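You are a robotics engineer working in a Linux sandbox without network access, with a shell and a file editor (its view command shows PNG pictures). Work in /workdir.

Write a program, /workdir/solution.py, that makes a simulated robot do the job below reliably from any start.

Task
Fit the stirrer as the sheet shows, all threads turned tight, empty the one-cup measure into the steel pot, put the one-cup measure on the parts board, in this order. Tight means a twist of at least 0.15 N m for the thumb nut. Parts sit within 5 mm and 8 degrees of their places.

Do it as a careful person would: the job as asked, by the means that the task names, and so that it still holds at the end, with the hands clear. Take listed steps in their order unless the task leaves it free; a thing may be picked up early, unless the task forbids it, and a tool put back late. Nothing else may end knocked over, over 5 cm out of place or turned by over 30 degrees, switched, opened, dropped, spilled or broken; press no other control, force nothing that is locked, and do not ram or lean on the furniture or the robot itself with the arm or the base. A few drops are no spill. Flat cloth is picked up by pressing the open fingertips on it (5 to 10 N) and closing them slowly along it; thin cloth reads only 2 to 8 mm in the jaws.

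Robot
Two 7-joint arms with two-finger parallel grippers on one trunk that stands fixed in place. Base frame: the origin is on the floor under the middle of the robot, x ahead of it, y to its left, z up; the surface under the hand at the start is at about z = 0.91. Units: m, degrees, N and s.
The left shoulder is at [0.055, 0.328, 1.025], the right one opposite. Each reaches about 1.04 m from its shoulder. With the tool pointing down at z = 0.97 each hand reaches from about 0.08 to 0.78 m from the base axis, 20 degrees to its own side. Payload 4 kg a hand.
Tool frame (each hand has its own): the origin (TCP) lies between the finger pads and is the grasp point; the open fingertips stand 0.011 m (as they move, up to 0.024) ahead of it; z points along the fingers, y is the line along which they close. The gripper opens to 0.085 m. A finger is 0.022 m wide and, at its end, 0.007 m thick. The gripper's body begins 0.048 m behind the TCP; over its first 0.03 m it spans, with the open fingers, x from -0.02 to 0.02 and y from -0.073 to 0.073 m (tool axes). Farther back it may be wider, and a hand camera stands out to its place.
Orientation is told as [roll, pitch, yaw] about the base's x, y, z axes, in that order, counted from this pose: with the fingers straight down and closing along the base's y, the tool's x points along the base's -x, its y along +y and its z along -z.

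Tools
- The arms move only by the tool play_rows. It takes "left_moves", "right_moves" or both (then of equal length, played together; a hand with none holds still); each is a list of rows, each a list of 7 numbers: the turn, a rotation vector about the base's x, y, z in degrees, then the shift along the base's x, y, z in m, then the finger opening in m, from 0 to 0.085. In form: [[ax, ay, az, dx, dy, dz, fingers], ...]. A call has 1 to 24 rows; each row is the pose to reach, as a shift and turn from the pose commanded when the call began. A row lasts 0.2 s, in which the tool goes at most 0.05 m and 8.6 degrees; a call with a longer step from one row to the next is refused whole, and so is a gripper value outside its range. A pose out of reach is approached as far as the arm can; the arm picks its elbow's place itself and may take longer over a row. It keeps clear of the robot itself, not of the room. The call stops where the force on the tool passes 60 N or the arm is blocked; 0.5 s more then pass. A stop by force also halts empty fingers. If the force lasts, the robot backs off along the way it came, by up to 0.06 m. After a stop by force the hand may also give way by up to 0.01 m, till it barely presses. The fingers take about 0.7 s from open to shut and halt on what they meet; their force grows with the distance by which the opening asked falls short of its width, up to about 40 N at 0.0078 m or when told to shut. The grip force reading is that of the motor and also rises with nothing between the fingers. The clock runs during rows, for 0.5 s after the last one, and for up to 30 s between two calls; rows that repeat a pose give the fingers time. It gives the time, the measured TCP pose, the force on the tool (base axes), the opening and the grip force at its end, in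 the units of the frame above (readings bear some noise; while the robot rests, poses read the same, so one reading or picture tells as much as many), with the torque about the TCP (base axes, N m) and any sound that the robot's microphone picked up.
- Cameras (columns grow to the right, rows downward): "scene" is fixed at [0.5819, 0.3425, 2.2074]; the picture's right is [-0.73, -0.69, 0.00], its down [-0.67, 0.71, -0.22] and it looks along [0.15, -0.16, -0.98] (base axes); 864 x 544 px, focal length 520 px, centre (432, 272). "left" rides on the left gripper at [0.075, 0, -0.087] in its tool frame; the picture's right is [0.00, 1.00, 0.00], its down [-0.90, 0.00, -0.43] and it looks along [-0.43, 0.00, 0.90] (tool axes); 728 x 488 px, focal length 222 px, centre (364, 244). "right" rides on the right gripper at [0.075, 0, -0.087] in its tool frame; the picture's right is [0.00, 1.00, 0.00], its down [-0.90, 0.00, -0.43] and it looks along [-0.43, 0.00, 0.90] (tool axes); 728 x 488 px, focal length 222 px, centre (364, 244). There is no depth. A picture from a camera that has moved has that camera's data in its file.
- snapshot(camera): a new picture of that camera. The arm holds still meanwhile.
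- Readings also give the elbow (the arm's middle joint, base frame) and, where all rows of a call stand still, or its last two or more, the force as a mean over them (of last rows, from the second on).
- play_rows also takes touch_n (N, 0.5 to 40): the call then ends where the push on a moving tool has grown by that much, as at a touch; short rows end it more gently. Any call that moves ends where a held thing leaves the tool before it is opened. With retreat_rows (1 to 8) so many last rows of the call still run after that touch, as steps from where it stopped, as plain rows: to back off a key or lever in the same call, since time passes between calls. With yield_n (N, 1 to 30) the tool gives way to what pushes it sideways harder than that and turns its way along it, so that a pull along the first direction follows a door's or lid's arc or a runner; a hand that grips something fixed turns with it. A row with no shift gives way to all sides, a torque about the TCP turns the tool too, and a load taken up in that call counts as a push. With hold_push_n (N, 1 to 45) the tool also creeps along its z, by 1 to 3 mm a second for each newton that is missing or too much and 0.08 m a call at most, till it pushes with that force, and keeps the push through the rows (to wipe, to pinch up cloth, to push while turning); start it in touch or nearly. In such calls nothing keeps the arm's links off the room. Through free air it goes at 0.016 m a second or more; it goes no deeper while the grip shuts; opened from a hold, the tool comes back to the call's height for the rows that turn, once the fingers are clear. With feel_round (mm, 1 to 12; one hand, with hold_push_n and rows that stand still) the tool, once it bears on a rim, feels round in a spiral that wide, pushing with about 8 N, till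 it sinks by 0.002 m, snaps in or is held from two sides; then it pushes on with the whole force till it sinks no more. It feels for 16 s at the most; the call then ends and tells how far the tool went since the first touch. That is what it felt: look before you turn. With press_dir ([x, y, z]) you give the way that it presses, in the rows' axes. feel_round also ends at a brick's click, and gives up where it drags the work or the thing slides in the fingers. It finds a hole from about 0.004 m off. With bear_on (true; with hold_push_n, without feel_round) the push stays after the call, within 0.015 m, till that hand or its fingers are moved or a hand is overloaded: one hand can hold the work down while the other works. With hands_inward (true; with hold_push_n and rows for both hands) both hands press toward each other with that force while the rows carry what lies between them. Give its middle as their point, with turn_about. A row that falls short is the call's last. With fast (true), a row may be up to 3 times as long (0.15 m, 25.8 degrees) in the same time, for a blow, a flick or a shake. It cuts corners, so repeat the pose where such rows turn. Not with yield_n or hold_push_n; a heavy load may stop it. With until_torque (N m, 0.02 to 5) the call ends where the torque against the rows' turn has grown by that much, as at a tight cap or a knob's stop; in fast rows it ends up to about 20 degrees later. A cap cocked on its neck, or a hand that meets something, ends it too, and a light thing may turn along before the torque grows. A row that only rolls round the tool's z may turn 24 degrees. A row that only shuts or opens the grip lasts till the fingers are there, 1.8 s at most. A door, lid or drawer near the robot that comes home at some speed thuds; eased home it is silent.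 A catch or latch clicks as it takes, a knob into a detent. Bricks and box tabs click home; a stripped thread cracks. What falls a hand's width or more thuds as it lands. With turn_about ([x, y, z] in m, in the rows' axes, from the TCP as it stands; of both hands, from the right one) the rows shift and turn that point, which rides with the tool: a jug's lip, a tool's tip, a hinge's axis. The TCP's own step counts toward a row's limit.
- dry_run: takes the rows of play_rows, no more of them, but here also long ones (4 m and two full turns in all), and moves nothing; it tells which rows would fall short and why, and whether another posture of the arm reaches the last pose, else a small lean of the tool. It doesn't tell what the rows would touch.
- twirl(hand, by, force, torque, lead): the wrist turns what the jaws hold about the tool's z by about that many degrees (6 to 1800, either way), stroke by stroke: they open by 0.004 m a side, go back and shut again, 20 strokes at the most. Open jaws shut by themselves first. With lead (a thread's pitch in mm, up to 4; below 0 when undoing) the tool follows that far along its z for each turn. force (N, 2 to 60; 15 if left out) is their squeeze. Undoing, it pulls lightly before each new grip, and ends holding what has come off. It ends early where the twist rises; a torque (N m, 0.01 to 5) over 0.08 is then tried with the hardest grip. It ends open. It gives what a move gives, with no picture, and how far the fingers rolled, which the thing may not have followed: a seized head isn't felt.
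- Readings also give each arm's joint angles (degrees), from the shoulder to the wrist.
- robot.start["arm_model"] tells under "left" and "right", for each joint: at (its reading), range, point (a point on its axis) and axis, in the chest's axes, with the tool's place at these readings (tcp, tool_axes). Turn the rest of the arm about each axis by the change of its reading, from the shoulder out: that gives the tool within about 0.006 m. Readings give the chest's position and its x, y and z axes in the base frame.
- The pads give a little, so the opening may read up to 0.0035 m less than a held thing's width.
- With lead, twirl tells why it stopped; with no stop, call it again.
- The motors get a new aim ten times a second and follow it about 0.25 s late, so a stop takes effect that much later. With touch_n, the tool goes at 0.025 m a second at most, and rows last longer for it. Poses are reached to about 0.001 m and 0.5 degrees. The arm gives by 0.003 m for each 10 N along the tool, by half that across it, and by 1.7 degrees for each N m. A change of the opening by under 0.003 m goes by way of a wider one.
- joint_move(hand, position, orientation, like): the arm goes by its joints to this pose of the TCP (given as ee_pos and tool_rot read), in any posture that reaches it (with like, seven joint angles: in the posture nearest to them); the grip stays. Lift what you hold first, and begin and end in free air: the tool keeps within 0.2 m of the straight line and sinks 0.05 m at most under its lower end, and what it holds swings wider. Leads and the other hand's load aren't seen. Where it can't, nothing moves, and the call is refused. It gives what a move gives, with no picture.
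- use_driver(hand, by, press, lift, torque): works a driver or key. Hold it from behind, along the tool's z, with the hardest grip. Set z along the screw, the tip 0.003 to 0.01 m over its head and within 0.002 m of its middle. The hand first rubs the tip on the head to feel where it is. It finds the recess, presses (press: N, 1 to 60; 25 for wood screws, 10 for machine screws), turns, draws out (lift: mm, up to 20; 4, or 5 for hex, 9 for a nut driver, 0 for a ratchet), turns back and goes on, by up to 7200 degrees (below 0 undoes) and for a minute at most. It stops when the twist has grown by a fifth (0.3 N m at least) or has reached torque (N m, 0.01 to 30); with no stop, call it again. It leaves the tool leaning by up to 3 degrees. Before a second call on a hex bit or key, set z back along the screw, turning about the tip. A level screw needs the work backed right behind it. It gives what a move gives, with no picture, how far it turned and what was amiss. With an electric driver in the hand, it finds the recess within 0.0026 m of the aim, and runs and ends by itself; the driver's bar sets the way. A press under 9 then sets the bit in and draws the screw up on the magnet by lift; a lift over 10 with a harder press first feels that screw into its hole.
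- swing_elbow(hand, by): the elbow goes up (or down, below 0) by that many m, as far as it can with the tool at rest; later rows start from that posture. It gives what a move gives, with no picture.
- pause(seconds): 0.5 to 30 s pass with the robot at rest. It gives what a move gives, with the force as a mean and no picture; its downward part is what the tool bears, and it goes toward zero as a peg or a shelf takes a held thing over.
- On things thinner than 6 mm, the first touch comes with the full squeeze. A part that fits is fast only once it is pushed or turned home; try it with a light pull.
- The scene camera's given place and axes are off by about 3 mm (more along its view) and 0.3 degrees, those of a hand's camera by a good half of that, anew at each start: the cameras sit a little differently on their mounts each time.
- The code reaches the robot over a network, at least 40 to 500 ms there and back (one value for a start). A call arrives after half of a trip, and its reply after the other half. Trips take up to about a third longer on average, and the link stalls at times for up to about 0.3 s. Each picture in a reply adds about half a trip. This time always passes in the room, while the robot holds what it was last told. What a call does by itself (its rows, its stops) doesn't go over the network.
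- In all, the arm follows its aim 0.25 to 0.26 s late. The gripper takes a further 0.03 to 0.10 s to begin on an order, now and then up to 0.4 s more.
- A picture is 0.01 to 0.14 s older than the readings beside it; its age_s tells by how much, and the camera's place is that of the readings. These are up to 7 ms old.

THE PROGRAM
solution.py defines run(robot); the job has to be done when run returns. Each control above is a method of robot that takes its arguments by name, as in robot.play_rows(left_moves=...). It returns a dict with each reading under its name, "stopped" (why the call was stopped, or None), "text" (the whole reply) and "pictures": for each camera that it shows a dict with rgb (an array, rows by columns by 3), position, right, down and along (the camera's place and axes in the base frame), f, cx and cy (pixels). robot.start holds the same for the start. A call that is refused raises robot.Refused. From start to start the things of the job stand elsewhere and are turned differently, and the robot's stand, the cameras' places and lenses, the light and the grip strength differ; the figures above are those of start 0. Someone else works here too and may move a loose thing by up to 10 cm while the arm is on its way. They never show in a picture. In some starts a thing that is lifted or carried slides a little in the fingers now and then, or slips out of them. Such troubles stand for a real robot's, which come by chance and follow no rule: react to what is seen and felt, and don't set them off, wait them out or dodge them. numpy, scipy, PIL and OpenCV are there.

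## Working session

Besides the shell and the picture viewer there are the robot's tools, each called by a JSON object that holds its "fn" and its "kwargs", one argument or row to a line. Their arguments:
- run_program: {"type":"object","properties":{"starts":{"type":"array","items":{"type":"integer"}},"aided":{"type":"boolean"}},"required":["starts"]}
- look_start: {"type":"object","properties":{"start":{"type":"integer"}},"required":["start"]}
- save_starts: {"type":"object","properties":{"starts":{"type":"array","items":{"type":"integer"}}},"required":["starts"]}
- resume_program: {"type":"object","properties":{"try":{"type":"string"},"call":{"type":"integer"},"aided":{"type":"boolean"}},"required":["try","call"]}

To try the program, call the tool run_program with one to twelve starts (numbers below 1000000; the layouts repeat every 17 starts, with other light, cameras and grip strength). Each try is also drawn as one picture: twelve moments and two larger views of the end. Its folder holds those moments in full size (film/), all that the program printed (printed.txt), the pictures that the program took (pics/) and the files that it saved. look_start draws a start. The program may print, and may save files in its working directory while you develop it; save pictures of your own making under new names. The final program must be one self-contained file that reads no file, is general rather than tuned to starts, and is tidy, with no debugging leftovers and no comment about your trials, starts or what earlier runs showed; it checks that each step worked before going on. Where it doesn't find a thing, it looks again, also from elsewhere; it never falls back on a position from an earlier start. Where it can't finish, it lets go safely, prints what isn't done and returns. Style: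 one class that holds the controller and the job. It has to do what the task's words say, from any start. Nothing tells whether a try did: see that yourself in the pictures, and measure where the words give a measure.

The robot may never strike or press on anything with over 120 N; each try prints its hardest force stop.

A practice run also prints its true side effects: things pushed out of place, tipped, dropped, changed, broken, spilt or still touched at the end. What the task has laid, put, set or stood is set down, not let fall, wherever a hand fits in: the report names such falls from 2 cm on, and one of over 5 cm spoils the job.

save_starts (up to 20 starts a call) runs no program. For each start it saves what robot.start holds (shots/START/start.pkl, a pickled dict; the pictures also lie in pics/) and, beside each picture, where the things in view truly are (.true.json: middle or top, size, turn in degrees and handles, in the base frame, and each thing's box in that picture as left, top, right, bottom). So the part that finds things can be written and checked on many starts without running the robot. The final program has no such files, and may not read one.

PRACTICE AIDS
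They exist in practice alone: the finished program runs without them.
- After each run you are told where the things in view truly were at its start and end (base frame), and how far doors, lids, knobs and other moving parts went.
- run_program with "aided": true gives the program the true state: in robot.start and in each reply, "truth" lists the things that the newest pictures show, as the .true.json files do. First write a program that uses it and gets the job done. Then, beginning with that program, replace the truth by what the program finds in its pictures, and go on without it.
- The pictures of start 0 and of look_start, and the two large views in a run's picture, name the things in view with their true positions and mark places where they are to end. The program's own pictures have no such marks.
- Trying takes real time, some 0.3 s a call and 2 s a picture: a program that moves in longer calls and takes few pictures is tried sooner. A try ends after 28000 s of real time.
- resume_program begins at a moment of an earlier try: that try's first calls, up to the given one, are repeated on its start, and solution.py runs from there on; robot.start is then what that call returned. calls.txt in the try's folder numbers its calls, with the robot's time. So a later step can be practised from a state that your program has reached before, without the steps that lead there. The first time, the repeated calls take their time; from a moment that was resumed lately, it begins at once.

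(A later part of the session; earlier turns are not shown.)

```bash
cd /workdir/dev; ls; cat mk2.sh; wc -l job.py; sed -n 1,330p job.py
```

```text
ba.py
cal0.npy
cal2.npy
cal3.npy
core.py
d2.py
dv.py
e1.py
e10.py
e11.py
e12.py
e13.py
e14.py
e15.py
e16.py
e17.py
e18.py
e19.py
e2.py
e20.py
e21.py
e22.py
e3.py
e4.py
e5.py
e6.py
e7.py
e8.py
e9.py
ed.py
f1.py
f2.py
f3.py
f4.py
f5.py
f6.py
f7.py
gcal.py
grip.npy
h2.py
harness.py
job.py
job_034.py
job_035.py
job_038.py
k1.py
k2.py
lg.sh
lib.py
m1.py
mk.sh
mk2.sh
rs.py
s1.py
t1.py
t2.py
t3.py
t4.py
t5.py
t6.py
t7.py
t8.py
t9.py
t_scene.py
v.py
x1.py
x2.py
x3.py
x4.py
x5.py
zs.py
#!/bin/bash
cat /workdir/dev/job.py /workdir/dev/h2.py $1 > /workdir/solution.py
1095 job.py
"""Fits a pot stirrer, empties a measuring cup into the pot and puts the cup on the parts board.

The left arm does the work and the right one lends its camera. Things are found by matching their
outlines in the pictures, are measured again in the fingers and are set down by touch.
A pose is a place and a matrix of axes in the base frame; lengths are in m, angles in degrees.
"""
from contextlib import suppress

import cv2
import numpy as np
from scipy.spatial.transform import Rotation


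def vec(*values):
    return np.array(values, float)


def length(v):
    return float(np.linalg.norm(v))


def turn(rotvec):
    return Rotation.from_rotvec(np.array(rotvec, float), degrees=True).as_matrix()


def turn_of(matrix):
    return Rotation.from_matrix(matrix).as_rotvec(degrees=True)


def yaw(angle):
    return turn([0, 0, angle])


def heading(angle):
    return yaw(angle)[:, 0]


def bearing(v):
    return float(np.degrees(np.arctan2(v[1], v[0])))


def wrap(angle, period=360.0):
    return (angle + period / 2) % period - period / 2


def at_height(place, z):
    return vec(place[0], place[1], z)


def lean(azimuth, tilt):
    """Tool axes with the fingers leaning by tilt toward azimuth and the camera on top."""
    return yaw(azimuth) @ turn([0, 180 - tilt, 0]) @ yaw(180)


def azimuth_of(tool):
    return wrap(bearing(tool[:, 1]) + 90)


# An outline has one row a point: place, counter-clockwise tangent, shade of the inside, depth of the side below.
DARK, BRIGHT, ANY = 1, -1, 0


def ring(radius, z=0.0, shade=ANY, depth=0.0, n=36, gap=0.0):
    a = np.radians(np.linspace(gap, 360 - gap, 2 * n + 1)[1::2])
    cos, sin, one = np.cos(a), np.sin(a), np.ones(n)
    return np.c_[radius * cos, radius * sin, z * one, -sin, cos, 0 * one, shade * one, depth * one]


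def line(a, b, shade=ANY, depth=0.0, n=10):
    a, b = vec(*a), vec(*b)
    return np.c_[np.linspace(a, b, n), np.tile([*(b - a) / length(b - a), shade, depth], (n, 1))]


def sides(a, b, *more):
    """The line from a to b and its mirror image about the x axis."""
    return np.r_[line(a, b, *more), line(vec(1, -1, 1) * b, vec(1, -1, 1) * a, *more)]


def placed(outline, place, axes):
    return np.c_[outline[:, :3] @ axes.T + place, outline[:, 3:6] @ axes.T, outline[:, 6:]]


def repeated(outline, times):
    return np.concatenate([placed(outline, np.zeros(3), yaw(360 * k / times)) for k in range(times)])


def hexagon(across, z=0.0):
    return repeated(line([across / 2, -across / 6, z], [across / 2, across / 6, z], n=3), 6)


UP, DOWNWARD = vec(0, 0, 1), [0, 0, -1]
OPEN = 0.085
FINGERS_DOWN = np.diag([-1.0, 1.0, -1.0])
SHOULDER, WRIST_TO_TCP, LONGEST, SHORTEST = vec(0.055, 0.328, 1.025), 0.3095, 0.705, 0.30
# Poses and joint angles: where the left arm starts its work from, and where the right one keeps out of the way.
LEFT_HOME, LEFT_POSTURE = (vec(0.5, 0.2, 1.22), lean(-5, 30)), [9, 4, 0, 78, 0, 68, 0]
RIGHT_PARK, RIGHT_POSTURE = (vec(0.42, -0.64, 1.18), lean(-15, 45)), [20, 4, 0, 90, 0, 50, 0]

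# A hand camera in its tool frame: its place, and its right, down and along as columns.
MOUNT_AT = vec(0.075, 0, -0.0874)
MOUNT_AXES = np.array([[0, -0.90276, -0.43016], [1, 0, 0], [0, -0.43016, 0.90276]])
# Edges of one half of the open gripper as its camera sees them (tool frame, from and to).
GRIPPER_EDGES = 1e-3 * np.array([
    [11.05, -47.88, 6.81, 11.08, -42.20, 6.70], [8.99, -40.66, 6.21, -9.02, -42.66, 10.54],
    [-11.04, -42.75, 8.31, -11.01, -42.63, -25.04], [19.38, -29.13, -49.72, 19.37, -19.97, -60.38],
    [17.40, -13.04, -53.12, 17.37, -7.29, -53.11], [16.91, -6.22, -53.03, 16.96, -1.75, -54.27],
    [13.47, -68.55, -67.46, 13.43, -71.66, -43.46], [19.60, -26.61, -70.00, 19.94, -36.78, -58.01],
    [6.21, -67.10, -32.76, 6.20, -61.87, -30.83]])

# Heights of the work: the counter and board, and the pot with the stirrer's parts seated.
COUNTER = 0.91
BOARD_TOP = COUNTER + 0.008
POT_FLOOR, RIM, BRIDGE_TOP, SHAFT_TOP = COUNTER + vec(0.023, 0.136, 0.146, 0.152)
CRANK_TOP, STUD_TOP, NUT_TOP, DIAL_TOP = COUNTER + vec(0.161, 0.171, 0.177, 0.166)
# Lengths of the parts: the crank from hole to knob, the bridge between its holes, the thermometer, the cup.
CRANK_ARM, HOLE_SPACING, STEM, CUP_RADIUS, CUP_HEIGHT = 0.0455, 0.08, 0.123, 0.0388, 0.052
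# The cup is held by its handle and may swing down between the fingers by about these angles.
CUP_PLAY = {"sink": 0.002, "sags": range(-24, 29, 4)}
# The crank turns by this much either way on the shaft's hexagon.
CRANK_PLAY = 10.5

# For each thing: its outline, the turn after which that looks the same (0: any), how high its origin stands.
SHAPES = {
    "pot": (ring(0.1045, n=72), 0, RIM - COUNTER),
    "pot handle": (sides([0.16, -0.01, -0.01], [0.28, -0.01, 0.012], ANY, 0, 16), 360, RIM - COUNTER),
    "board": (repeated(np.r_[line([-0.19, -0.105, 0], [0.19, -0.105, 0], n=20),
                             line([0.2, -0.09, 0], [0.2, 0.09, 0], n=12)], 2), 180, BOARD_TOP - COUNTER),
    "paddle": (repeated(np.r_[sides([0.018, -0.002, 0.01], [0.082, -0.002, 0.01], BRIGHT, 0.01, 7),
                              line([0.087, -0.0005, 0.01], [0.087, 0.0005, 0.01], BRIGHT, n=2)], 4), 90, 0.0),
    "shaft": (np.r_[ring(0.0062, n=16), ring(0.0043, 0.003, DARK, n=16), ring(0.0022, 0.019, BRIGHT, n=16)],
              0, SHAFT_TOP - COUNTER),
    "bridge": (repeated(np.r_[line([-0.105, -0.0169, 0], [0.105, -0.0169, 0], DARK, 0.01, 22),
                              line([0.1174, -0.009, 0], [0.1174, 0.009, 0], DARK, n=5)], 2), 180, 0.026),
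    "crank": (np.r_[sides([-0.0515, -0.0116, 0], [-0.0175, -0.0102, 0], ANY, 0.006, 10), ring(0.0113, 0.031, n=20),
                    placed(hexagon(0.0089), vec(-CRANK_ARM, 0, 0), np.eye(3))], 360, 0.008),
    "fallen crank": (np.r_[sides([-0.018, -0.0072, 0], [0.007, -0.0116, 0], DARK),
                           sides([0.0125, -0.0105, 0], [0.0155, -0.007, 0], DARK, 0, 3),
                           line([0.016, -0.005, 0], [0.016, 0.005, 0], DARK, n=4),
                           line([-0.0205, 0.005, 0.01], [-0.0205, -0.005, 0.01], n=5),
                           line([-0.029, 0.005, 0.01], [-0.029, -0.005, 0.01], n=7)], 360, 0.012),
    "nut": (ring(0.0125, shade=DARK, depth=0.014), 0, 0.016),
    "stud": (ring(0.0022, shade=BRIGHT, n=16), 0, STUD_TOP - COUNTER),
    "thermometer": (np.r_[ring(0.0182, n=36), ring(0.0015, 0.0, DARK, n=12)], 0, STEM),
    "cup": (np.r_[ring(CUP_RADIUS, n=40, gap=25), sides([0.05, -0.0074, -0.002], [0.11, -0.0093, -0.002], ANY, 0, 10),
                  line([0.126, -0.002, -0.002], [0.126, 0.002, -0.002], n=3)], 360, CUP_HEIGHT),
}
# For each grip: the point aimed at (thing's frame), how far that lies ahead of the TCP, opening before, width held.
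GRIPS = {
    "paddle": (vec(0, 0, 0.102), 0.0, 0.05, 0.0125),
    "bridge": (vec(0, 0, 0.009), 0.0, 0.06, 0.034),
    "crank": (vec(0, 0, 0.030), 0.0078, 0.045, 0.0225),
    "fallen crank": (vec(0.007, 0, 0.004), 0.0135, 0.045, 0.0225),
    "nut": (vec(0, 0, 0.006), 0.0093, 0.045, 0.0255),
    "thermometer": (vec(0, 0, -0.003), 0.0112, 0.06, 0.038),
    "cup": (vec(0.068, 0, 0), 0.0, 0.045, 0.018),
}
# The height at which each part comes to rest in the pot.
SEATS = {"paddle": POT_FLOOR, "bridge": BRIDGE_TOP, "crank": CRANK_TOP, "nut": NUT_TOP + 0.006, "thermometer": DIAL_TOP}


class StirrerJob:
    def __init__(self, robot):
        self.robot = robot
        self.now = robot.start
        self.opening = {"left": OPEN, "right": OPEN}
        self.mount = {hand: (MOUNT_AT, MOUNT_AXES) for hand in self.opening}
        self.held = None  # name, place and axes in the tool frame
        self.lost = None  # of what has left the fingers: its name, the tool's place and axes, and its angle then
        self.taken_at = None  # the tool's pose at the last grip outside the pot
        self.retries = 0  # of the present step
        self.cup = vec(0.48, 0.28, 0)  # the middle of where the cup is looked for
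        self.front = 0.0  # where the counter begins ahead of the robot
        self.pot = self.handle = self.board = self.shaft = self.hex = self.hole = None

    # ---------------------------------------------------------------- arms

    def call(self, name, **args):
        reply = getattr(self.robot, name)(**args)
        if "left_ee_pos" in reply:
            self.now = reply
        return reply

    def pose(self, hand="left"):
        axes = Rotation.from_euler("xyz", self.now[hand + "_tool_rot"], degrees=True).as_matrix() @ FINGERS_DOWN
        return vec(*self.now[hand + "_ee_pos"]), axes

    def follow(self, poses, hand="left", **options):
        """Plays poses (place, axes and, if it changes, the opening), one a row. Tells why it stopped, if it did."""
        place, axes = self.pose(hand)
        for first in range(0, len(poses), 24):
            rows = []
            for pose in poses[first:first + 24]:
                self.opening[hand] = pose[2] if len(pose) > 2 else self.opening[hand]
                rows.append([float(v) for v in (*turn_of(pose[1] @ axes.T), *(pose[0] - place), self.opening[hand])])
            stopped = self.call("play_rows", **{hand + "_moves": rows}, **options)["stopped"]
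            if self.held and self.now["left_gripper_width"] < GRIPS[self.held[0]][3] / 2:
                (name, _, turned), (place, axes), self.held = self.held, self.pose(), None
                self.lost = name, place, axes, bearing(axes @ turned[:, 0])
                raise RuntimeError(f"the {name} left the fingers")
            if stopped:
                return stopped
            place, axes = pose[:2]
        return None

    @staticmethod
    def path(start, end, step=0.035, swing=7.0):
        """Eased poses from start to end; the hand never swings round through pointing at the robot."""
        around = azimuth_of(end[1]) - azimuth_of(start[1])
        spin = turn_of(yaw(-around) @ end[1] @ start[1].T)
        n = int(np.ceil(max(length(end[0] - start[0]) / step, length(spin + around * UP) / swing, 1)))
        speed = np.ones(n) if n < 3 else np.r_[0.35, 0.7, np.ones(n - 2), 0.7, 0.35]
        return [(start[0] + k * (end[0] - start[0]), yaw(k * around) @ turn(k * spin) @ start[1])
                for k in np.cumsum(speed) / speed.sum()]

    def move(self, *stops, hand="left", step=0.035):
        """Goes through free air by way of these poses."""
        poses = [self.pose(hand)]
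        for stop in stops:
            poses += self.path(poses[-1], stop, step)
        if hand == "left":
            limit = max(LONGEST + 0.01, self.stretch(*poses[0]), self.stretch(*poses[-1]))
            poses = [self.within(limit, *pose) for pose in poses]
        stopped = self.follow(poses[1:] + poses[-1:], hand)
        if stopped or length(self.pose(hand)[0] - stops[-1][0]) > 0.01:
            raise RuntimeError(f"the {hand} hand did not get where it should ({stopped or 'out of reach'})")

    def travel(self, place, axes, over=COUNTER + 0.25):
        """Goes up, across at that height or more, and down."""
        here, tool = self.pose()
        up, down = at_height(here, max(here[2], over)), at_height(place, max(place[2], over))
        self.move((up, tool), (down, axes), (place, axes), step=0.025 if self.held else 0.04)

    def settle(self, place, axes, point=np.zeros(3)):
        """Brings a point that rides with the tool exactly to where this pose has it, each time from above."""
        self.move((place, axes))
        for gain in (0.7, 0.6, 0.5, 0.5):
            here, tool = self.pose()
            miss = place + axes @ point - here - tool @ point
            if length(miss[:2]) < 0.0005 and abs(miss[2]) < 0.0015:
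                break
            self.follow([(here + gain * miss + 0.003 * UP, tool)] * 2 + [(here + gain * miss, tool)] * 3)

    def lower(self, depth, force=3.0, step=0.001):
        """Goes straight down by depth at the most. Tells whether it touched something."""
        here, tool = self.pose()
        drops = np.linspace(0, depth, int(np.ceil(depth / step)) + 1)[1:]
        return bool(self.follow([(here - drop * UP, tool) for drop in drops], touch_n=force))

    def rise(self, by):
        here, tool = self.pose()
        limit = max(LONGEST + 0.01, self.stretch(here, tool))
        self.move(self.within(limit, here + by * UP, tool), step=0.015)

    def press(self, force):
        self.follow([self.pose()] * 8, hold_push_n=force, press_dir=DOWNWARD)

    def fingers(self, opening):
        if opening:
            self.held = None
        self.follow([(*self.pose(), opening)])
        return self.now["left_gripper_width"]

    def change_posture(self, hand, place, axes, like):
        angles = Rotation.from_matrix(axes @ FINGERS_DOWN).as_euler("xyz", degrees=True)
        self.call("joint_move", hand=hand, position=place.tolist(), orientation=angles.tolist(), like=like)

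    @staticmethod
    def stretch(place, axes):
        return length(place - WRIST_TO_TCP * axes[:, 2] - SHOULDER)

    @staticmethod
    def within(limit, place, axes):
        """A pose, drawn toward the shoulder where it would stretch the left arm beyond this limit."""
        wrist = place - WRIST_TO_TCP * axes[:, 2] - SHOULDER
        share = np.sqrt(max(limit ** 2 - wrist[2] ** 2, 0)) / length(wrist[:2])
        return place - max(1 - share, 0) * at_height(wrist, 0), axes

    def tilt_for(self, place, azimuth, least=40):
        """The steepest lean of the tool with which the left arm reaches this place."""
        return next((tilt for tilt in range(least, 60, 2) if self.stretch(place, lean(azimuth, tilt)) < LONGEST), 60)

    def outward(self, place):
        return bearing(place - SHOULDER)

    # ---------------------------------------------------------------- pictures

    def view(self, picture, camera):
        axes = Rotation.from_matrix(np.stack([picture["right"], picture["down"], picture["along"]], 1)).as_matrix()
        view = {"at": vec(*picture["position"]), "axes": axes, "f": picture["f"],
                "centre": vec(picture["cx"], picture["cy"]), "rgb": np.asarray(picture["rgb"], np.float32)[..., :3]}
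        view["free"] = np.ones(view["rgb"].shape[:2], np.uint8)
        if camera in self.mount:
            tool = Rotation.from_matrix(axes @ MOUNT_AXES.T).as_matrix()
            tcp = view["at"] - tool @ MOUNT_AT
            view.update(tcp=tcp, tool=tool, at=tcp + tool @ self.mount[camera][0], axes=tool @ self.mount[camera][1])
            self.hide_gripper(view, self.now[camera + "_gripper_width"])
        return view

    def hide_gripper(self, view, width):
        def box(x, ys, zs):
            return [(a, b, c) for a in (-x, x) for b in ys for c in zs]

        tip = np.interp(width, [0.025, 0.04, 0.06, 0.078, 0.085], [0.025, 0.023, 0.0195, 0.0145, 0.012])
        pad = width / 2 - 0.0005
        for part in (box(0.0115, (pad, pad + 0.009), (tip, tip - 0.04)) + box(0.0115, (pad + 0.016,), (tip - 0.028,)),
                     box(0.018, (pad + 0.003, pad + 0.021), (tip - 0.045, tip - 0.05))
                     + box(0.021, (0.016, 0.043 + 0.4 * width), (-0.07,)),
                     box(0.021, (0, 0.03), (-0.052, -0.08))):
            for side in (1, -1):
                corners = self.project(view, view["tcp"] + np.array(part) * [1, side, 1] @ view["tool"].T)
                cv2.fillConvexPoly(view["free"], cv2.convexHull(np.round(corners).astype(np.int32)), 0)

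    def look(self, camera="left"):
        return self.view(self.call("snapshot", camera=camera)["pictures"][camera], camera)

    @staticmethod
    def project(view, points):
        local = (points - view["at"]) @ view["axes"]
        return local[..., :2] / np.maximum(local[..., 2:], 1e-3) * view["f"] + view["centre"] - 0.5

    def sample(self, view, points):
        """The picture's colours at a grid of points, and which of them are in plain view."""
        at = self.project(view, points).astype(np.float32)
        return (cv2.remap(view["rgb"], at, None, cv2.INTER_LINEAR, borderMode=cv2.BORDER_REPLICATE),
                cv2.remap(view["free"], at, None, cv2.INTER_NEAREST))

    @staticmethod
    def grid(centre, cells, cell):
        x, y = np.meshgrid(*2 * [cell * np.arange(-cells, cells + 1)], indexing="ij")
        return centre + np.dstack([x, y, 0 * x])
```

```bash
cd /workdir/dev; sed -n 330,720p job.py
```

```text
        return centre + np.dstack([x, y, 0 * x])

    def edge_field(self, view, points):
        """Over a level grid: the edges' direction (doubled, and toward the bright side), and what is in view."""
        rgb, free = self.sample(view, points)
        light = cv2.GaussianBlur(np.log(rgb + 25), None, 1.0)
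        dx, dy = np.gradient(light, axis=(0, 1))
        power = (dx * dx + dy * dy).mean(2) + 0.02 ** 2
        field = [(dx * dx - dy * dy).mean(2) / power, (2 * dx * dy).mean(2) / power,
                 dx.mean(2) / np.sqrt(power), dy.mean(2) / np.sqrt(power), 0 * power + 1]
        return np.dstack(field).astype(np.float32) * cv2.erode(free, np.ones((3, 3)))[..., None]

    def search(self, view, name, around, reach, near=None):
        """The few places within reach, and angles (any, or near one), where an outline matches best: match, place, angle."""
        outline, period, _ = SHAPES[name]
        size = np.linalg.norm(outline[:, :2], axis=1).max()
        cell = max(1.1 * length(view["at"] - around) / view["f"], size / 100)
        cells, margin = int(reach / cell) + 1, int(size / cell) + 2
        levels, level_of = np.unique(np.round(outline[:, 2] / 0.005) * 0.005, return_inverse=True)
        fields = [self.edge_field(view, self.grid(around + z * UP, cells + margin, cell)) for z in levels]
        best, best_angle = np.full((2, 2 * cells + 1, 2 * cells + 1), -1.0)
        span = (0, period) if near is None else (near - 10, near + 10)
        for angle in np.arange(*span, np.degrees(2 * cell / size)) if period else [0.0]:
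            points, total = placed(outline, np.zeros(3), yaw(angle)), 0
            for (x, y, _, ty, tx, _, shade, _), level in zip(points, level_of):
                nx, ny = tx, -ty
                match = [0, 0, shade * nx, shade * ny, 0] if shade else [nx * nx - ny * ny, 2 * nx * ny, 0, 0, 0]
                i, j = margin + round(x / cell), margin + round(y / cell)
                total += cv2.transform(fields[level][i:i + 2 * cells + 1, j:j + 2 * cells + 1], vec(match, [0, 0, 0, 0, 1]))
            score = total[..., 0] / np.maximum(np.sqrt(total[..., 1] * len(points)), 0.5 * len(points))
            best, best_angle = np.maximum(best, score), np.where(score > best, angle, best_angle)
        best[around[0] + cell * np.arange(-cells, cells + 1) < self.front] = -1
        peaks = np.argwhere(best == cv2.dilate(best, np.ones((9, 9))))
        return [(best[i, j], around + cell * vec(i - cells, j - cells, 0), float(best_angle[i, j]))
                for i, j in peaks[np.argsort(-best[tuple(peaks.T)])[:6]]]

    def edges_near(self, view, outline, reach):
        """For each point of an outline, the strongest step of the picture across it within reach pixels."""
        at = self.project(view, outline[:, :3])
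        along = self.project(view, outline[:, :3] + 1e-4 * outline[:, 3:6]) - at
        along /= np.linalg.norm(along, axis=1, keepdims=True) + 1e-12
        normal = np.c_[-along[:, 1], along[:, 0]]
        s = np.arange(-reach - 1.0, reach + 1.01, 0.25)
        across = at[:, None] + s[:, None] * normal[:, None]
        profile = sum(cv2.remap(view["rgb"], (across + k * along[:, None]).astype(np.float32), None, cv2.INTER_CUBIC,
                                borderMode=cv2.BORDER_REPLICATE) for k in (-1, 0, 1)) / 3
        rise, shade = profile[:, 6:] - profile[:, :-6], outline[:, 6:7]
        rise = np.where(shade == ANY, np.sqrt((rise ** 2).mean(2)), rise.mean(2) * shade)
        k, i = rise[:, 1:-1].argmax(1) + 1, np.arange(len(at))
        a, b, c = rise[i, k - 1], rise[i, k], rise[i, k + 1]
        offset = s[k + 3] + 0.25 * np.clip(0.5 * (a - c) / np.minimum(a - 2 * b + c, -1e-9), -1, 1)
        free = cv2.remap(view["free"], at[None].astype(np.float32), None, cv2.INTER_NEAREST)[0] > 0
        return at + offset[:, None] * normal, normal, np.where((b >= a) & (b >= c) & (b > 0), b, 0.0), free

    def fit(self, view, outline, place, axes, shift, spin, reaches=(5, 3, 2, 1.5), strong=15.0):
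        """Shifts and turns an outline, by about that much along and about each axis, till it lies on the edges seen.

        Gives its pose and the share of its visible points that met an edge."""
        points = placed(outline, place, axes)
        facing = (np.cross(points[:, 3:6], axes[:, 2]) * (view["at"] - points[:, :3])).sum(1) > 0
        outline = outline - np.outer(facing * outline[:, 7], np.eye(8)[2])

        def pose(x):
            return place + x[:3] * shift, turn(x[3:6] * spin) @ axes

        def miss(x):
            at = self.project(view, placed(outline, *pose(x))[:, :3])
            return ((at - target) * normal).sum(1) + 0.2 * x[6] * outline[:, 6]

        x = np.zeros(7)
        for reach in reaches:
            target, normal, strength, free = self.edges_near(view, placed(outline, *pose(x)), reach)
            for _ in range(4):
                r = miss(x)
                slope = np.stack([miss(x + 1e-3 * e) - r for e in np.eye(7)], 1) / 1e-3
                weight = 4 * free * np.clip(strength / strong, 0, 1) ** 2 / (1 + (4 * r / reach) ** 2)
                x = x - np.linalg.solve(slope.T * weight @ slope + np.eye(7), slope.T * weight @ r + x)
        met = free & (abs(miss(x)) < 0.8) & (strength > strong / 3)
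        return *pose(x), met.sum() / max(free.sum(), 0.3 * len(free))

    def calibrate(self, hand):
        """Finds how a camera sits on its mount from the outline of the open gripper, before another background if need be."""
        half = np.concatenate([line(e[:3] - MOUNT_AT, e[3:] - MOUNT_AT, BRIGHT) for e in GRIPPER_EDGES])
        outline = np.r_[half, half * [1, -1, 1, -1, 1, -1, 1, 1]]
        (here, tool), fits = self.pose(hand), []
        for aside in (0.0, -0.08, 0.08):
            if aside:
                self.move((here + vec(0, aside, 0), tool), hand=hand)
            view = self.look(hand)
            view.update(at=np.zeros(3), axes=MOUNT_AXES, free=np.ones_like(view["free"]))
            fits += [self.fit(view, outline, guess, np.eye(3), 0.002, 0.15, (12, 8, 4, 2, 1.5), 25.0)
                     for guess in 0.003 * np.r_[np.zeros((1, 3)), np.eye(3), -np.eye(3)]]
            place, axes, share = max(fits, key=lambda fitted: fitted[2])
            self.note("mount", -axes.T @ place * 1e3, axes, 0, share)
            if share > 0.7:
                break
        if share < 0.45:
            raise RuntimeError(f"the {hand} gripper is not to be made out in its camera")
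        self.mount[hand] = (MOUNT_AT - axes.T @ place, axes.T @ MOUNT_AXES)

    def red_knob(self, view, around, reach, above):
        """Where the crank's red knob stands, if within reach of a place and that far above it."""
        points = self.grid(around + above * UP, int(reach / 0.001) + 40, 0.001)
        rgb, free = self.sample(view, points)
        red = ((rgb[..., 0] > 1.9 * rgb[..., 1:].max(2) + 10) & (free > 0)).astype(np.float32)
        score = cv2.GaussianBlur(red, None, 7) - cv2.GaussianBlur(red, None, 20)
        score[np.linalg.norm((points - around)[..., :2], axis=2) > reach] = 0
        return at_height(points[np.unravel_index(score.argmax(), score.shape)], around[2]) if score.max() > 0.15 else None

    def find(self, name, view, around, reach, rise=0.004, least=0.45, near=None):
        """A thing's place and angle, if it is seen within reach of a place and at about that height."""
        if name.endswith("crank"):
            around, reach = self.red_knob(view, around, reach + 0.005, 0.031 * (name == "crank")), 0.008
            if around is None:
                return None
        outline, period, _ = SHAPES[name]
        found = []
        for match, place, angle in self.search(view, name, around, reach, near):
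            place, axes, share = self.fit(view, outline, place, yaw(angle), vec(0.003, 0.003, rise), vec(0, 0, 3 * bool(period)))
            if name not in ("bridge", "nut") or self.is_black(view, placed(outline * 0.6, place, axes)[:, :3]):
                found.append((match, share, place, axes))
        match, share, place, axes = max(found, key=lambda f: f[0] + f[1], default=(0, 0, around, np.eye(3)))
        if abs(place[2] - around[2]) < 0.0045:
            place = view["at"] + (place - view["at"]) * (around[2] - view["at"][2]) / (place[2] - view["at"][2])
        self.note(name, place, axes, match, share)
        return (place, bearing(axes[:, 0])) if min(match, share) > least else None

    def is_black(self, view, points):
        rgb, free = self.sample(view, points[None])
        red, _, blue = np.median(rgb[free > 0], 0) if free.any() else (255, 255, 255)
        return red < 1.5 * blue + 10 and red < 0.65 * np.percentile(view["rgb"][..., 0], 90)

    def note(self, *what):
        pass

    def standing(self, name, place):
        """The origin of a thing that stands at this place, be that in the pot, on the board or on the counter."""
        if name in SEATS and length((place - self.pot)[:2]) < 0.1:
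            return at_height(place, SEATS[name])
        raised = name in GRIPS and all(abs((place - self.board[0]) @ yaw(self.board[1]))[:2] < (0.2, 0.105))
        return at_height(place, (BOARD_TOP if raised else COUNTER) + SHAPES[name][2])

    def spot(self, name, around, reach):
        """Looks for a thing on the counter from high up, and from elsewhere if need be."""
        around = self.standing(name, around)
        for aside in (0.0, 0.1, -0.1):
            place = vec(np.clip(around[0] - 0.1, 0.36, 0.55), around[1] + aside, COUNTER + 0.31)
            if not self.held:
                self.opening["left"] = OPEN
            self.travel(place, lean(self.outward(place) / 3, 30))
            seen = self.find(name, self.look(), around, reach, least=0.55)
            if seen:
                return seen
        return None

    def seek(self, name, around, reach):
        seen = self.spot(name, around, reach)
        if not seen:
            raise RuntimeError(f"the {name} is not to be seen")
        return seen

    # ---------------------------------------------------------------- gripping

    @staticmethod
    def grip_pose(name, place, angle, tool):
        aim, ahead = GRIPS[name][:2]
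        return place + yaw(angle) @ aim - ahead * tool[:, 2], tool

    def close_on(self, name):
        if abs(self.fingers(0.0) - GRIPS[name][3]) > 0.003:
            raise RuntimeError(f"the fingers did not close properly on the {name}")

    def grasp(self, name, seen, azimuth_for, tilt):
        """Closes the fingers on a thing, looking again at each stage; azimuth_for gives the hand's for the thing's angle."""
        def approach(place, angle):
            """The way down to the grip, from a height at which the gripper is clear of the thermometer in its stand."""
            tool = lean(azimuth_for(angle), self.tilt_for(place + GRIPS[name][0] + 0.05 * UP, azimuth_for(angle), tilt))
            grip, _ = self.grip_pose(name, place, angle, tool)
            drop = max(0.06, 0.0 if name == "cup" else COUNTER + 0.16 - grip[2])
            return [self.within(LONGEST + 0.01, grip + z * UP, tool) for z in np.linspace(drop, 0, int(drop / 0.005) + 2)]

        for _ in range(5):
            above, tool = approach(*seen)[0]
            self.travel(above, tool, above[2] if length(self.pose()[0] - above) < 0.15 else max(above[2], COUNTER + 0.22))
            last, seen = seen, self.find(name, self.look(), self.standing(name, seen[0]), 0.12)
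            if not seen:
                raise RuntimeError(f"the {name} is not where it was")
            if length((seen[0] - last[0])[:2]) > 0.015:
                continue
            way = approach(*seen)[2:]
            self.opening["left"] = GRIPS[name][2]
            self.move(way[0])
            if self.follow(way[1:], touch_n=5.0):
                raise RuntimeError(f"something is in the way to the {name}")
            view, tool = self.look(), way[0][1]
            still = self.find(name, view, seen[0], 0.008, least=0.35, near=seen[1])
            if still and length(self.grip_pose(name, *still, tool)[0] - view["tcp"]) < 0.007:
                self.move(self.grip_pose(name, *still, tool))
                self.close_on(name)
                here, tool = self.pose()
                if length((here - self.pot)[:2]) > 0.1:
                    self.taken_at = here, tool
                self.held = name, tool.T @ (still[0] - here), tool.T @ yaw(still[1])
                return still
        raise RuntimeError(f"the {name} does not stay in its place")

    def pick(self, name, azimuth_for, tilt, lift=0.03):
        if not self.held:
            self.grasp(name, self.ready_crank() if name == "crank" else self.seek(name, self.board[0], 0.3), azimuth_for, tilt)
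            self.rise(lift)

    def retake(self):
        """Before a step is begun again: has the part gripped afresh, from the board or from where it fell in the pot."""
        lost, self.lost = self.lost, None
        if self.held and self.held[0] not in ("thermometer", "cup"):
            self.put_back()
        if not lost or length((lost[1] - self.pot)[:2]) > 0.1:
            return
        name, _, tool, was = lost
        if name == "paddle":
            self.shaft = at_height(self.pot, SHAFT_TOP)
        elif name in ("bridge", "crank", "nut"):
            seen = self.find(name, self.look_into_pot(), self.standing(name, self.pot), 0.06, least=0.55)
            if seen:
                period = SHAPES[name][1]
                self.grasp(name, seen, lambda angle: azimuth_of(tool) + (wrap(angle - was, period) if period else 0), 40)
                self.rise(0.03)

    def on_board(self, left):
        """A place on the board's middle line, that far to the left."""
        return self.board[0] + left * heading(wrap(self.board[1] - 90, 180) + 90)

    def set_down(self, place, angle):
        self.travel(*self.holding_at(place + 0.022 * UP, angle), max(self.pose()[0][2] + 0.025, COUNTER + 0.08))
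        self.lower(0.032)
        self.let_go()

    def ready_crank(self):
        """Finds the crank and, where the hand cannot take it as it lies, stands it anew on the board's cleared end."""
        seen = self.spot("crank", self.board[0], 0.3) or self.right_crank()
        place, awkward = self.standing("crank", self.on_board(0.09)), self.retries > 1
        while awkward or abs(wrap(-100 - seen[1])) > 30:
            twist = np.clip(wrap(-90 - seen[1]), -70, 70)
            azimuth = self.outward(seen[0]) - twist / 2
            angle = self.grasp("crank", seen, lambda _: azimuth, 20)[1] + twist
            self.set_down(place, angle)
            seen, awkward = (place, angle), False
        return seen

    def right_crank(self):
        """Lays a crank that has fallen on its side square to the arm, takes it again and tips it upright."""
        name = "fallen crank"
        seen = self.seek(name, self.board[0], 0.3)
        place, out = self.standing(name, self.on_board(0.09)), self.outward(seen[0])
        self.grasp(name, seen, lambda angle: out + wrap(angle - out, 180), 0)
        self.set_down(place, out - 80)
        self.grasp(name, (place, out - 80), lambda angle: angle, -14)
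        self.travel(place + 0.05 * UP, lean(-80, 68), COUNTER + 0.08)
        self.lower(0.045)
        self.let_go()
        return self.seek("crank", place, 0.1)

    def measure_held(self, view, extra=None, spin=(3, 3, 3), sink=0.0003, sags=(0,)):
        """Measures again how the thing sits in the fingers: it may have turned, sunk or swung by about these amounts."""
        name, offset, turned = self.held
        outline = SHAPES[name][0] if extra is None else np.r_[SHAPES[name][0], extra]
        fits = [self.fit(view, outline, view["tcp"] + tool @ offset, tool @ turned, vec(0.002, 0.002, sink), vec(*spin),
                         (8, 5, 3, 2, 1.5)) for tool in (view["tool"] @ turn([0, -sag, 0]) for sag in sags)]
        place, axes, share = max(fits, key=lambda fitted: fitted[2])
        self.note("held " + name, place, axes, 0, share)
        if share > 0.45:
            self.held = name, view["tool"].T @ (place - view["tcp"]), view["tool"].T @ axes

    def holding_at(self, place, angle):
        """The tool's pose that has the held thing upright at this place and angle."""
        _, offset, turned = self.held
        tool = yaw(angle) @ turned.T
        return place - tool @ offset, tool

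    def angle_for(self, azimuth, goal=0.0, period=0):
        """The held thing's angle that brings the hand nearest to an azimuth: any, or a goal give or take whole periods."""
        angle = azimuth - azimuth_of(self.held[2].T)
        return angle + wrap(goal - angle, period) if period else angle

    def held_place(self):
        here, tool = self.pose()
        return here + tool @ self.held[1]

    def let_go(self, clear=0.05):
        self.fingers(GRIPS[self.held[0]][2])
        self.rise(clear)

    def feed(self, place, angle, point, clear, stuck, spacing):
        """Lowers the held thing from clear above a place, with a point of it as the guide.

        Where it catches more than stuck above the place, it is lifted and tried all round at that spacing."""
        point = self.held[1] + self.held[2] @ point
        for aside in [np.zeros(3)] + [k * spacing * heading(a) for k in (1, 2) for a in range(0, 360, 90 // k)]:
            self.settle(*self.holding_at(place + aside + clear * UP, angle), point)
            self.lower(clear + 0.004, 2.5)
            if self.held_place()[2] < place[2] + stuck:
                return
            self.rise(max(place[2] + clear - self.held_place()[2], 0.003))
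        raise RuntimeError(f"the {self.held[0]} does not go into its place")

    def put_back(self):
        """Sets what is held down where it was taken from."""
        if not self.held:
            return
        place, tool = self.taken_at
        self.travel(place + 0.08 * UP, tool, RIM + (0.2 if self.held[0] == "thermometer" else 0.15))
        self.lower(0.07, 3.0, 0.004) or self.lower(0.03)
        self.let_go()

    # ---------------------------------------------------------------- the pot

    def find_handle(self, view):
        score, _, angle = self.search(view, "pot handle", self.pot, 0.0)[0]
        self.note("handle", self.pot, yaw(angle), score, 0)
        if score > 0.4:
            axes = self.fit(view, SHAPES["pot handle"][0], self.pot, yaw(angle), vec(0, 0, 0.002), vec(0, 0, 2))[1]
            self.handle = bearing(axes[:, 0])
            self.note("handle", self.pot, axes, score, 0)
        return score > 0.4

    def check_pot(self, view):
        """Tells whether the pot is where it was; if not, finds it and moves along what is known of the parts in it."""
        place, axes, share = self.fit(view, SHAPES["pot"][0], self.pot, np.eye(3), vec(0.003, 0.003, 0), 0.0)
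        self.note("pot", place, axes, 0, share)
        if share > 0.35 and length(place - self.pot) < 0.003:
            self.pot = place if share > 0.6 else self.pot
            return True
        seen = self.find("pot", view, self.pot, 0.12, 0.0, 0.35)
        if not seen:
            raise RuntimeError("the pot is not where it was")
        shift, self.pot = seen[0] - self.pot, seen[0]
        self.find_handle(view)
        if self.shaft is not None:
            self.shaft = self.shaft + shift
        return False

    def hover(self, pose_for, over, **measuring):
        """Brings the held thing to a pose over the pot and measures both it and the pot again."""
        for _ in range(3):
            self.travel(*pose_for(), over)
            view = self.look()
            self.measure_held(view, **measuring)
            if self.check_pot(view):
                return
        raise RuntimeError("the pot does not stay in its place")

    def above_pot(self, z, azimuth=None):
        azimuth = self.outward(self.pot) if azimuth is None else azimuth
        place = at_height(self.pot, z)
        return place, lean(azimuth, self.tilt_for(place, azimuth))

    def look_into_pot(self):
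        self.opening["left"] = OPEN
        self.travel(*self.above_pot(RIM + 0.11), RIM + 0.1)
        view = self.look()
        self.check_pot(view)
        return view

    def find_shaft(self, name, z):
        """Looks straight down on the paddle's shaft or its stud with the TCP at this height."""
        tool, reach = self.above_pot(z)[1], 0.006 if name == "shaft" else 0.003
        self.opening["left"] = OPEN
        for _ in range(2):
            place = at_height(self.shaft - tool @ MOUNT_AT, z)
            self.travel(place, tool, z if length(self.pose()[0] - place) < 0.15 else RIM + 0.11)
            view = self.look()
            seen = self.find(name, view, at_height(self.shaft, COUNTER + SHAPES[name][2]), reach, 0.0)
            if seen:
                self.shaft = at_height(seen[0], SHAFT_TOP)
                return view
            z += 0.015
        raise RuntimeError(f"the paddle's {name} is not to be seen")

    def hex_angle(self, view):
        """Which way a flat of the shaft's hexagon faces: the bright shoulder shows beside the flats."""
        rings = np.stack([ring(radius, 0.004, n=72)[:, :3] for radius in np.linspace(0.0036, 0.0045, 5)])
        light = np.log(self.sample(view, self.shaft + rings)[0].mean(2) + 5)
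        return np.degrees(np.angle((light * np.exp(6j * np.arctan2(rings[..., 1], rings[..., 0]))).sum())) / 6

    # ---------------------------------------------------------------- the steps

    def prepare(self):
        rows = [[0, 0, 0, 0, 0, z, OPEN] for z in (0.02, 0.05, 0.07)]
        self.call("play_rows", left_moves=rows, right_moves=rows)
        self.change_posture("right", *RIGHT_PARK, RIGHT_POSTURE)
        self.change_posture("left", *LEFT_HOME, LEFT_POSTURE)
```

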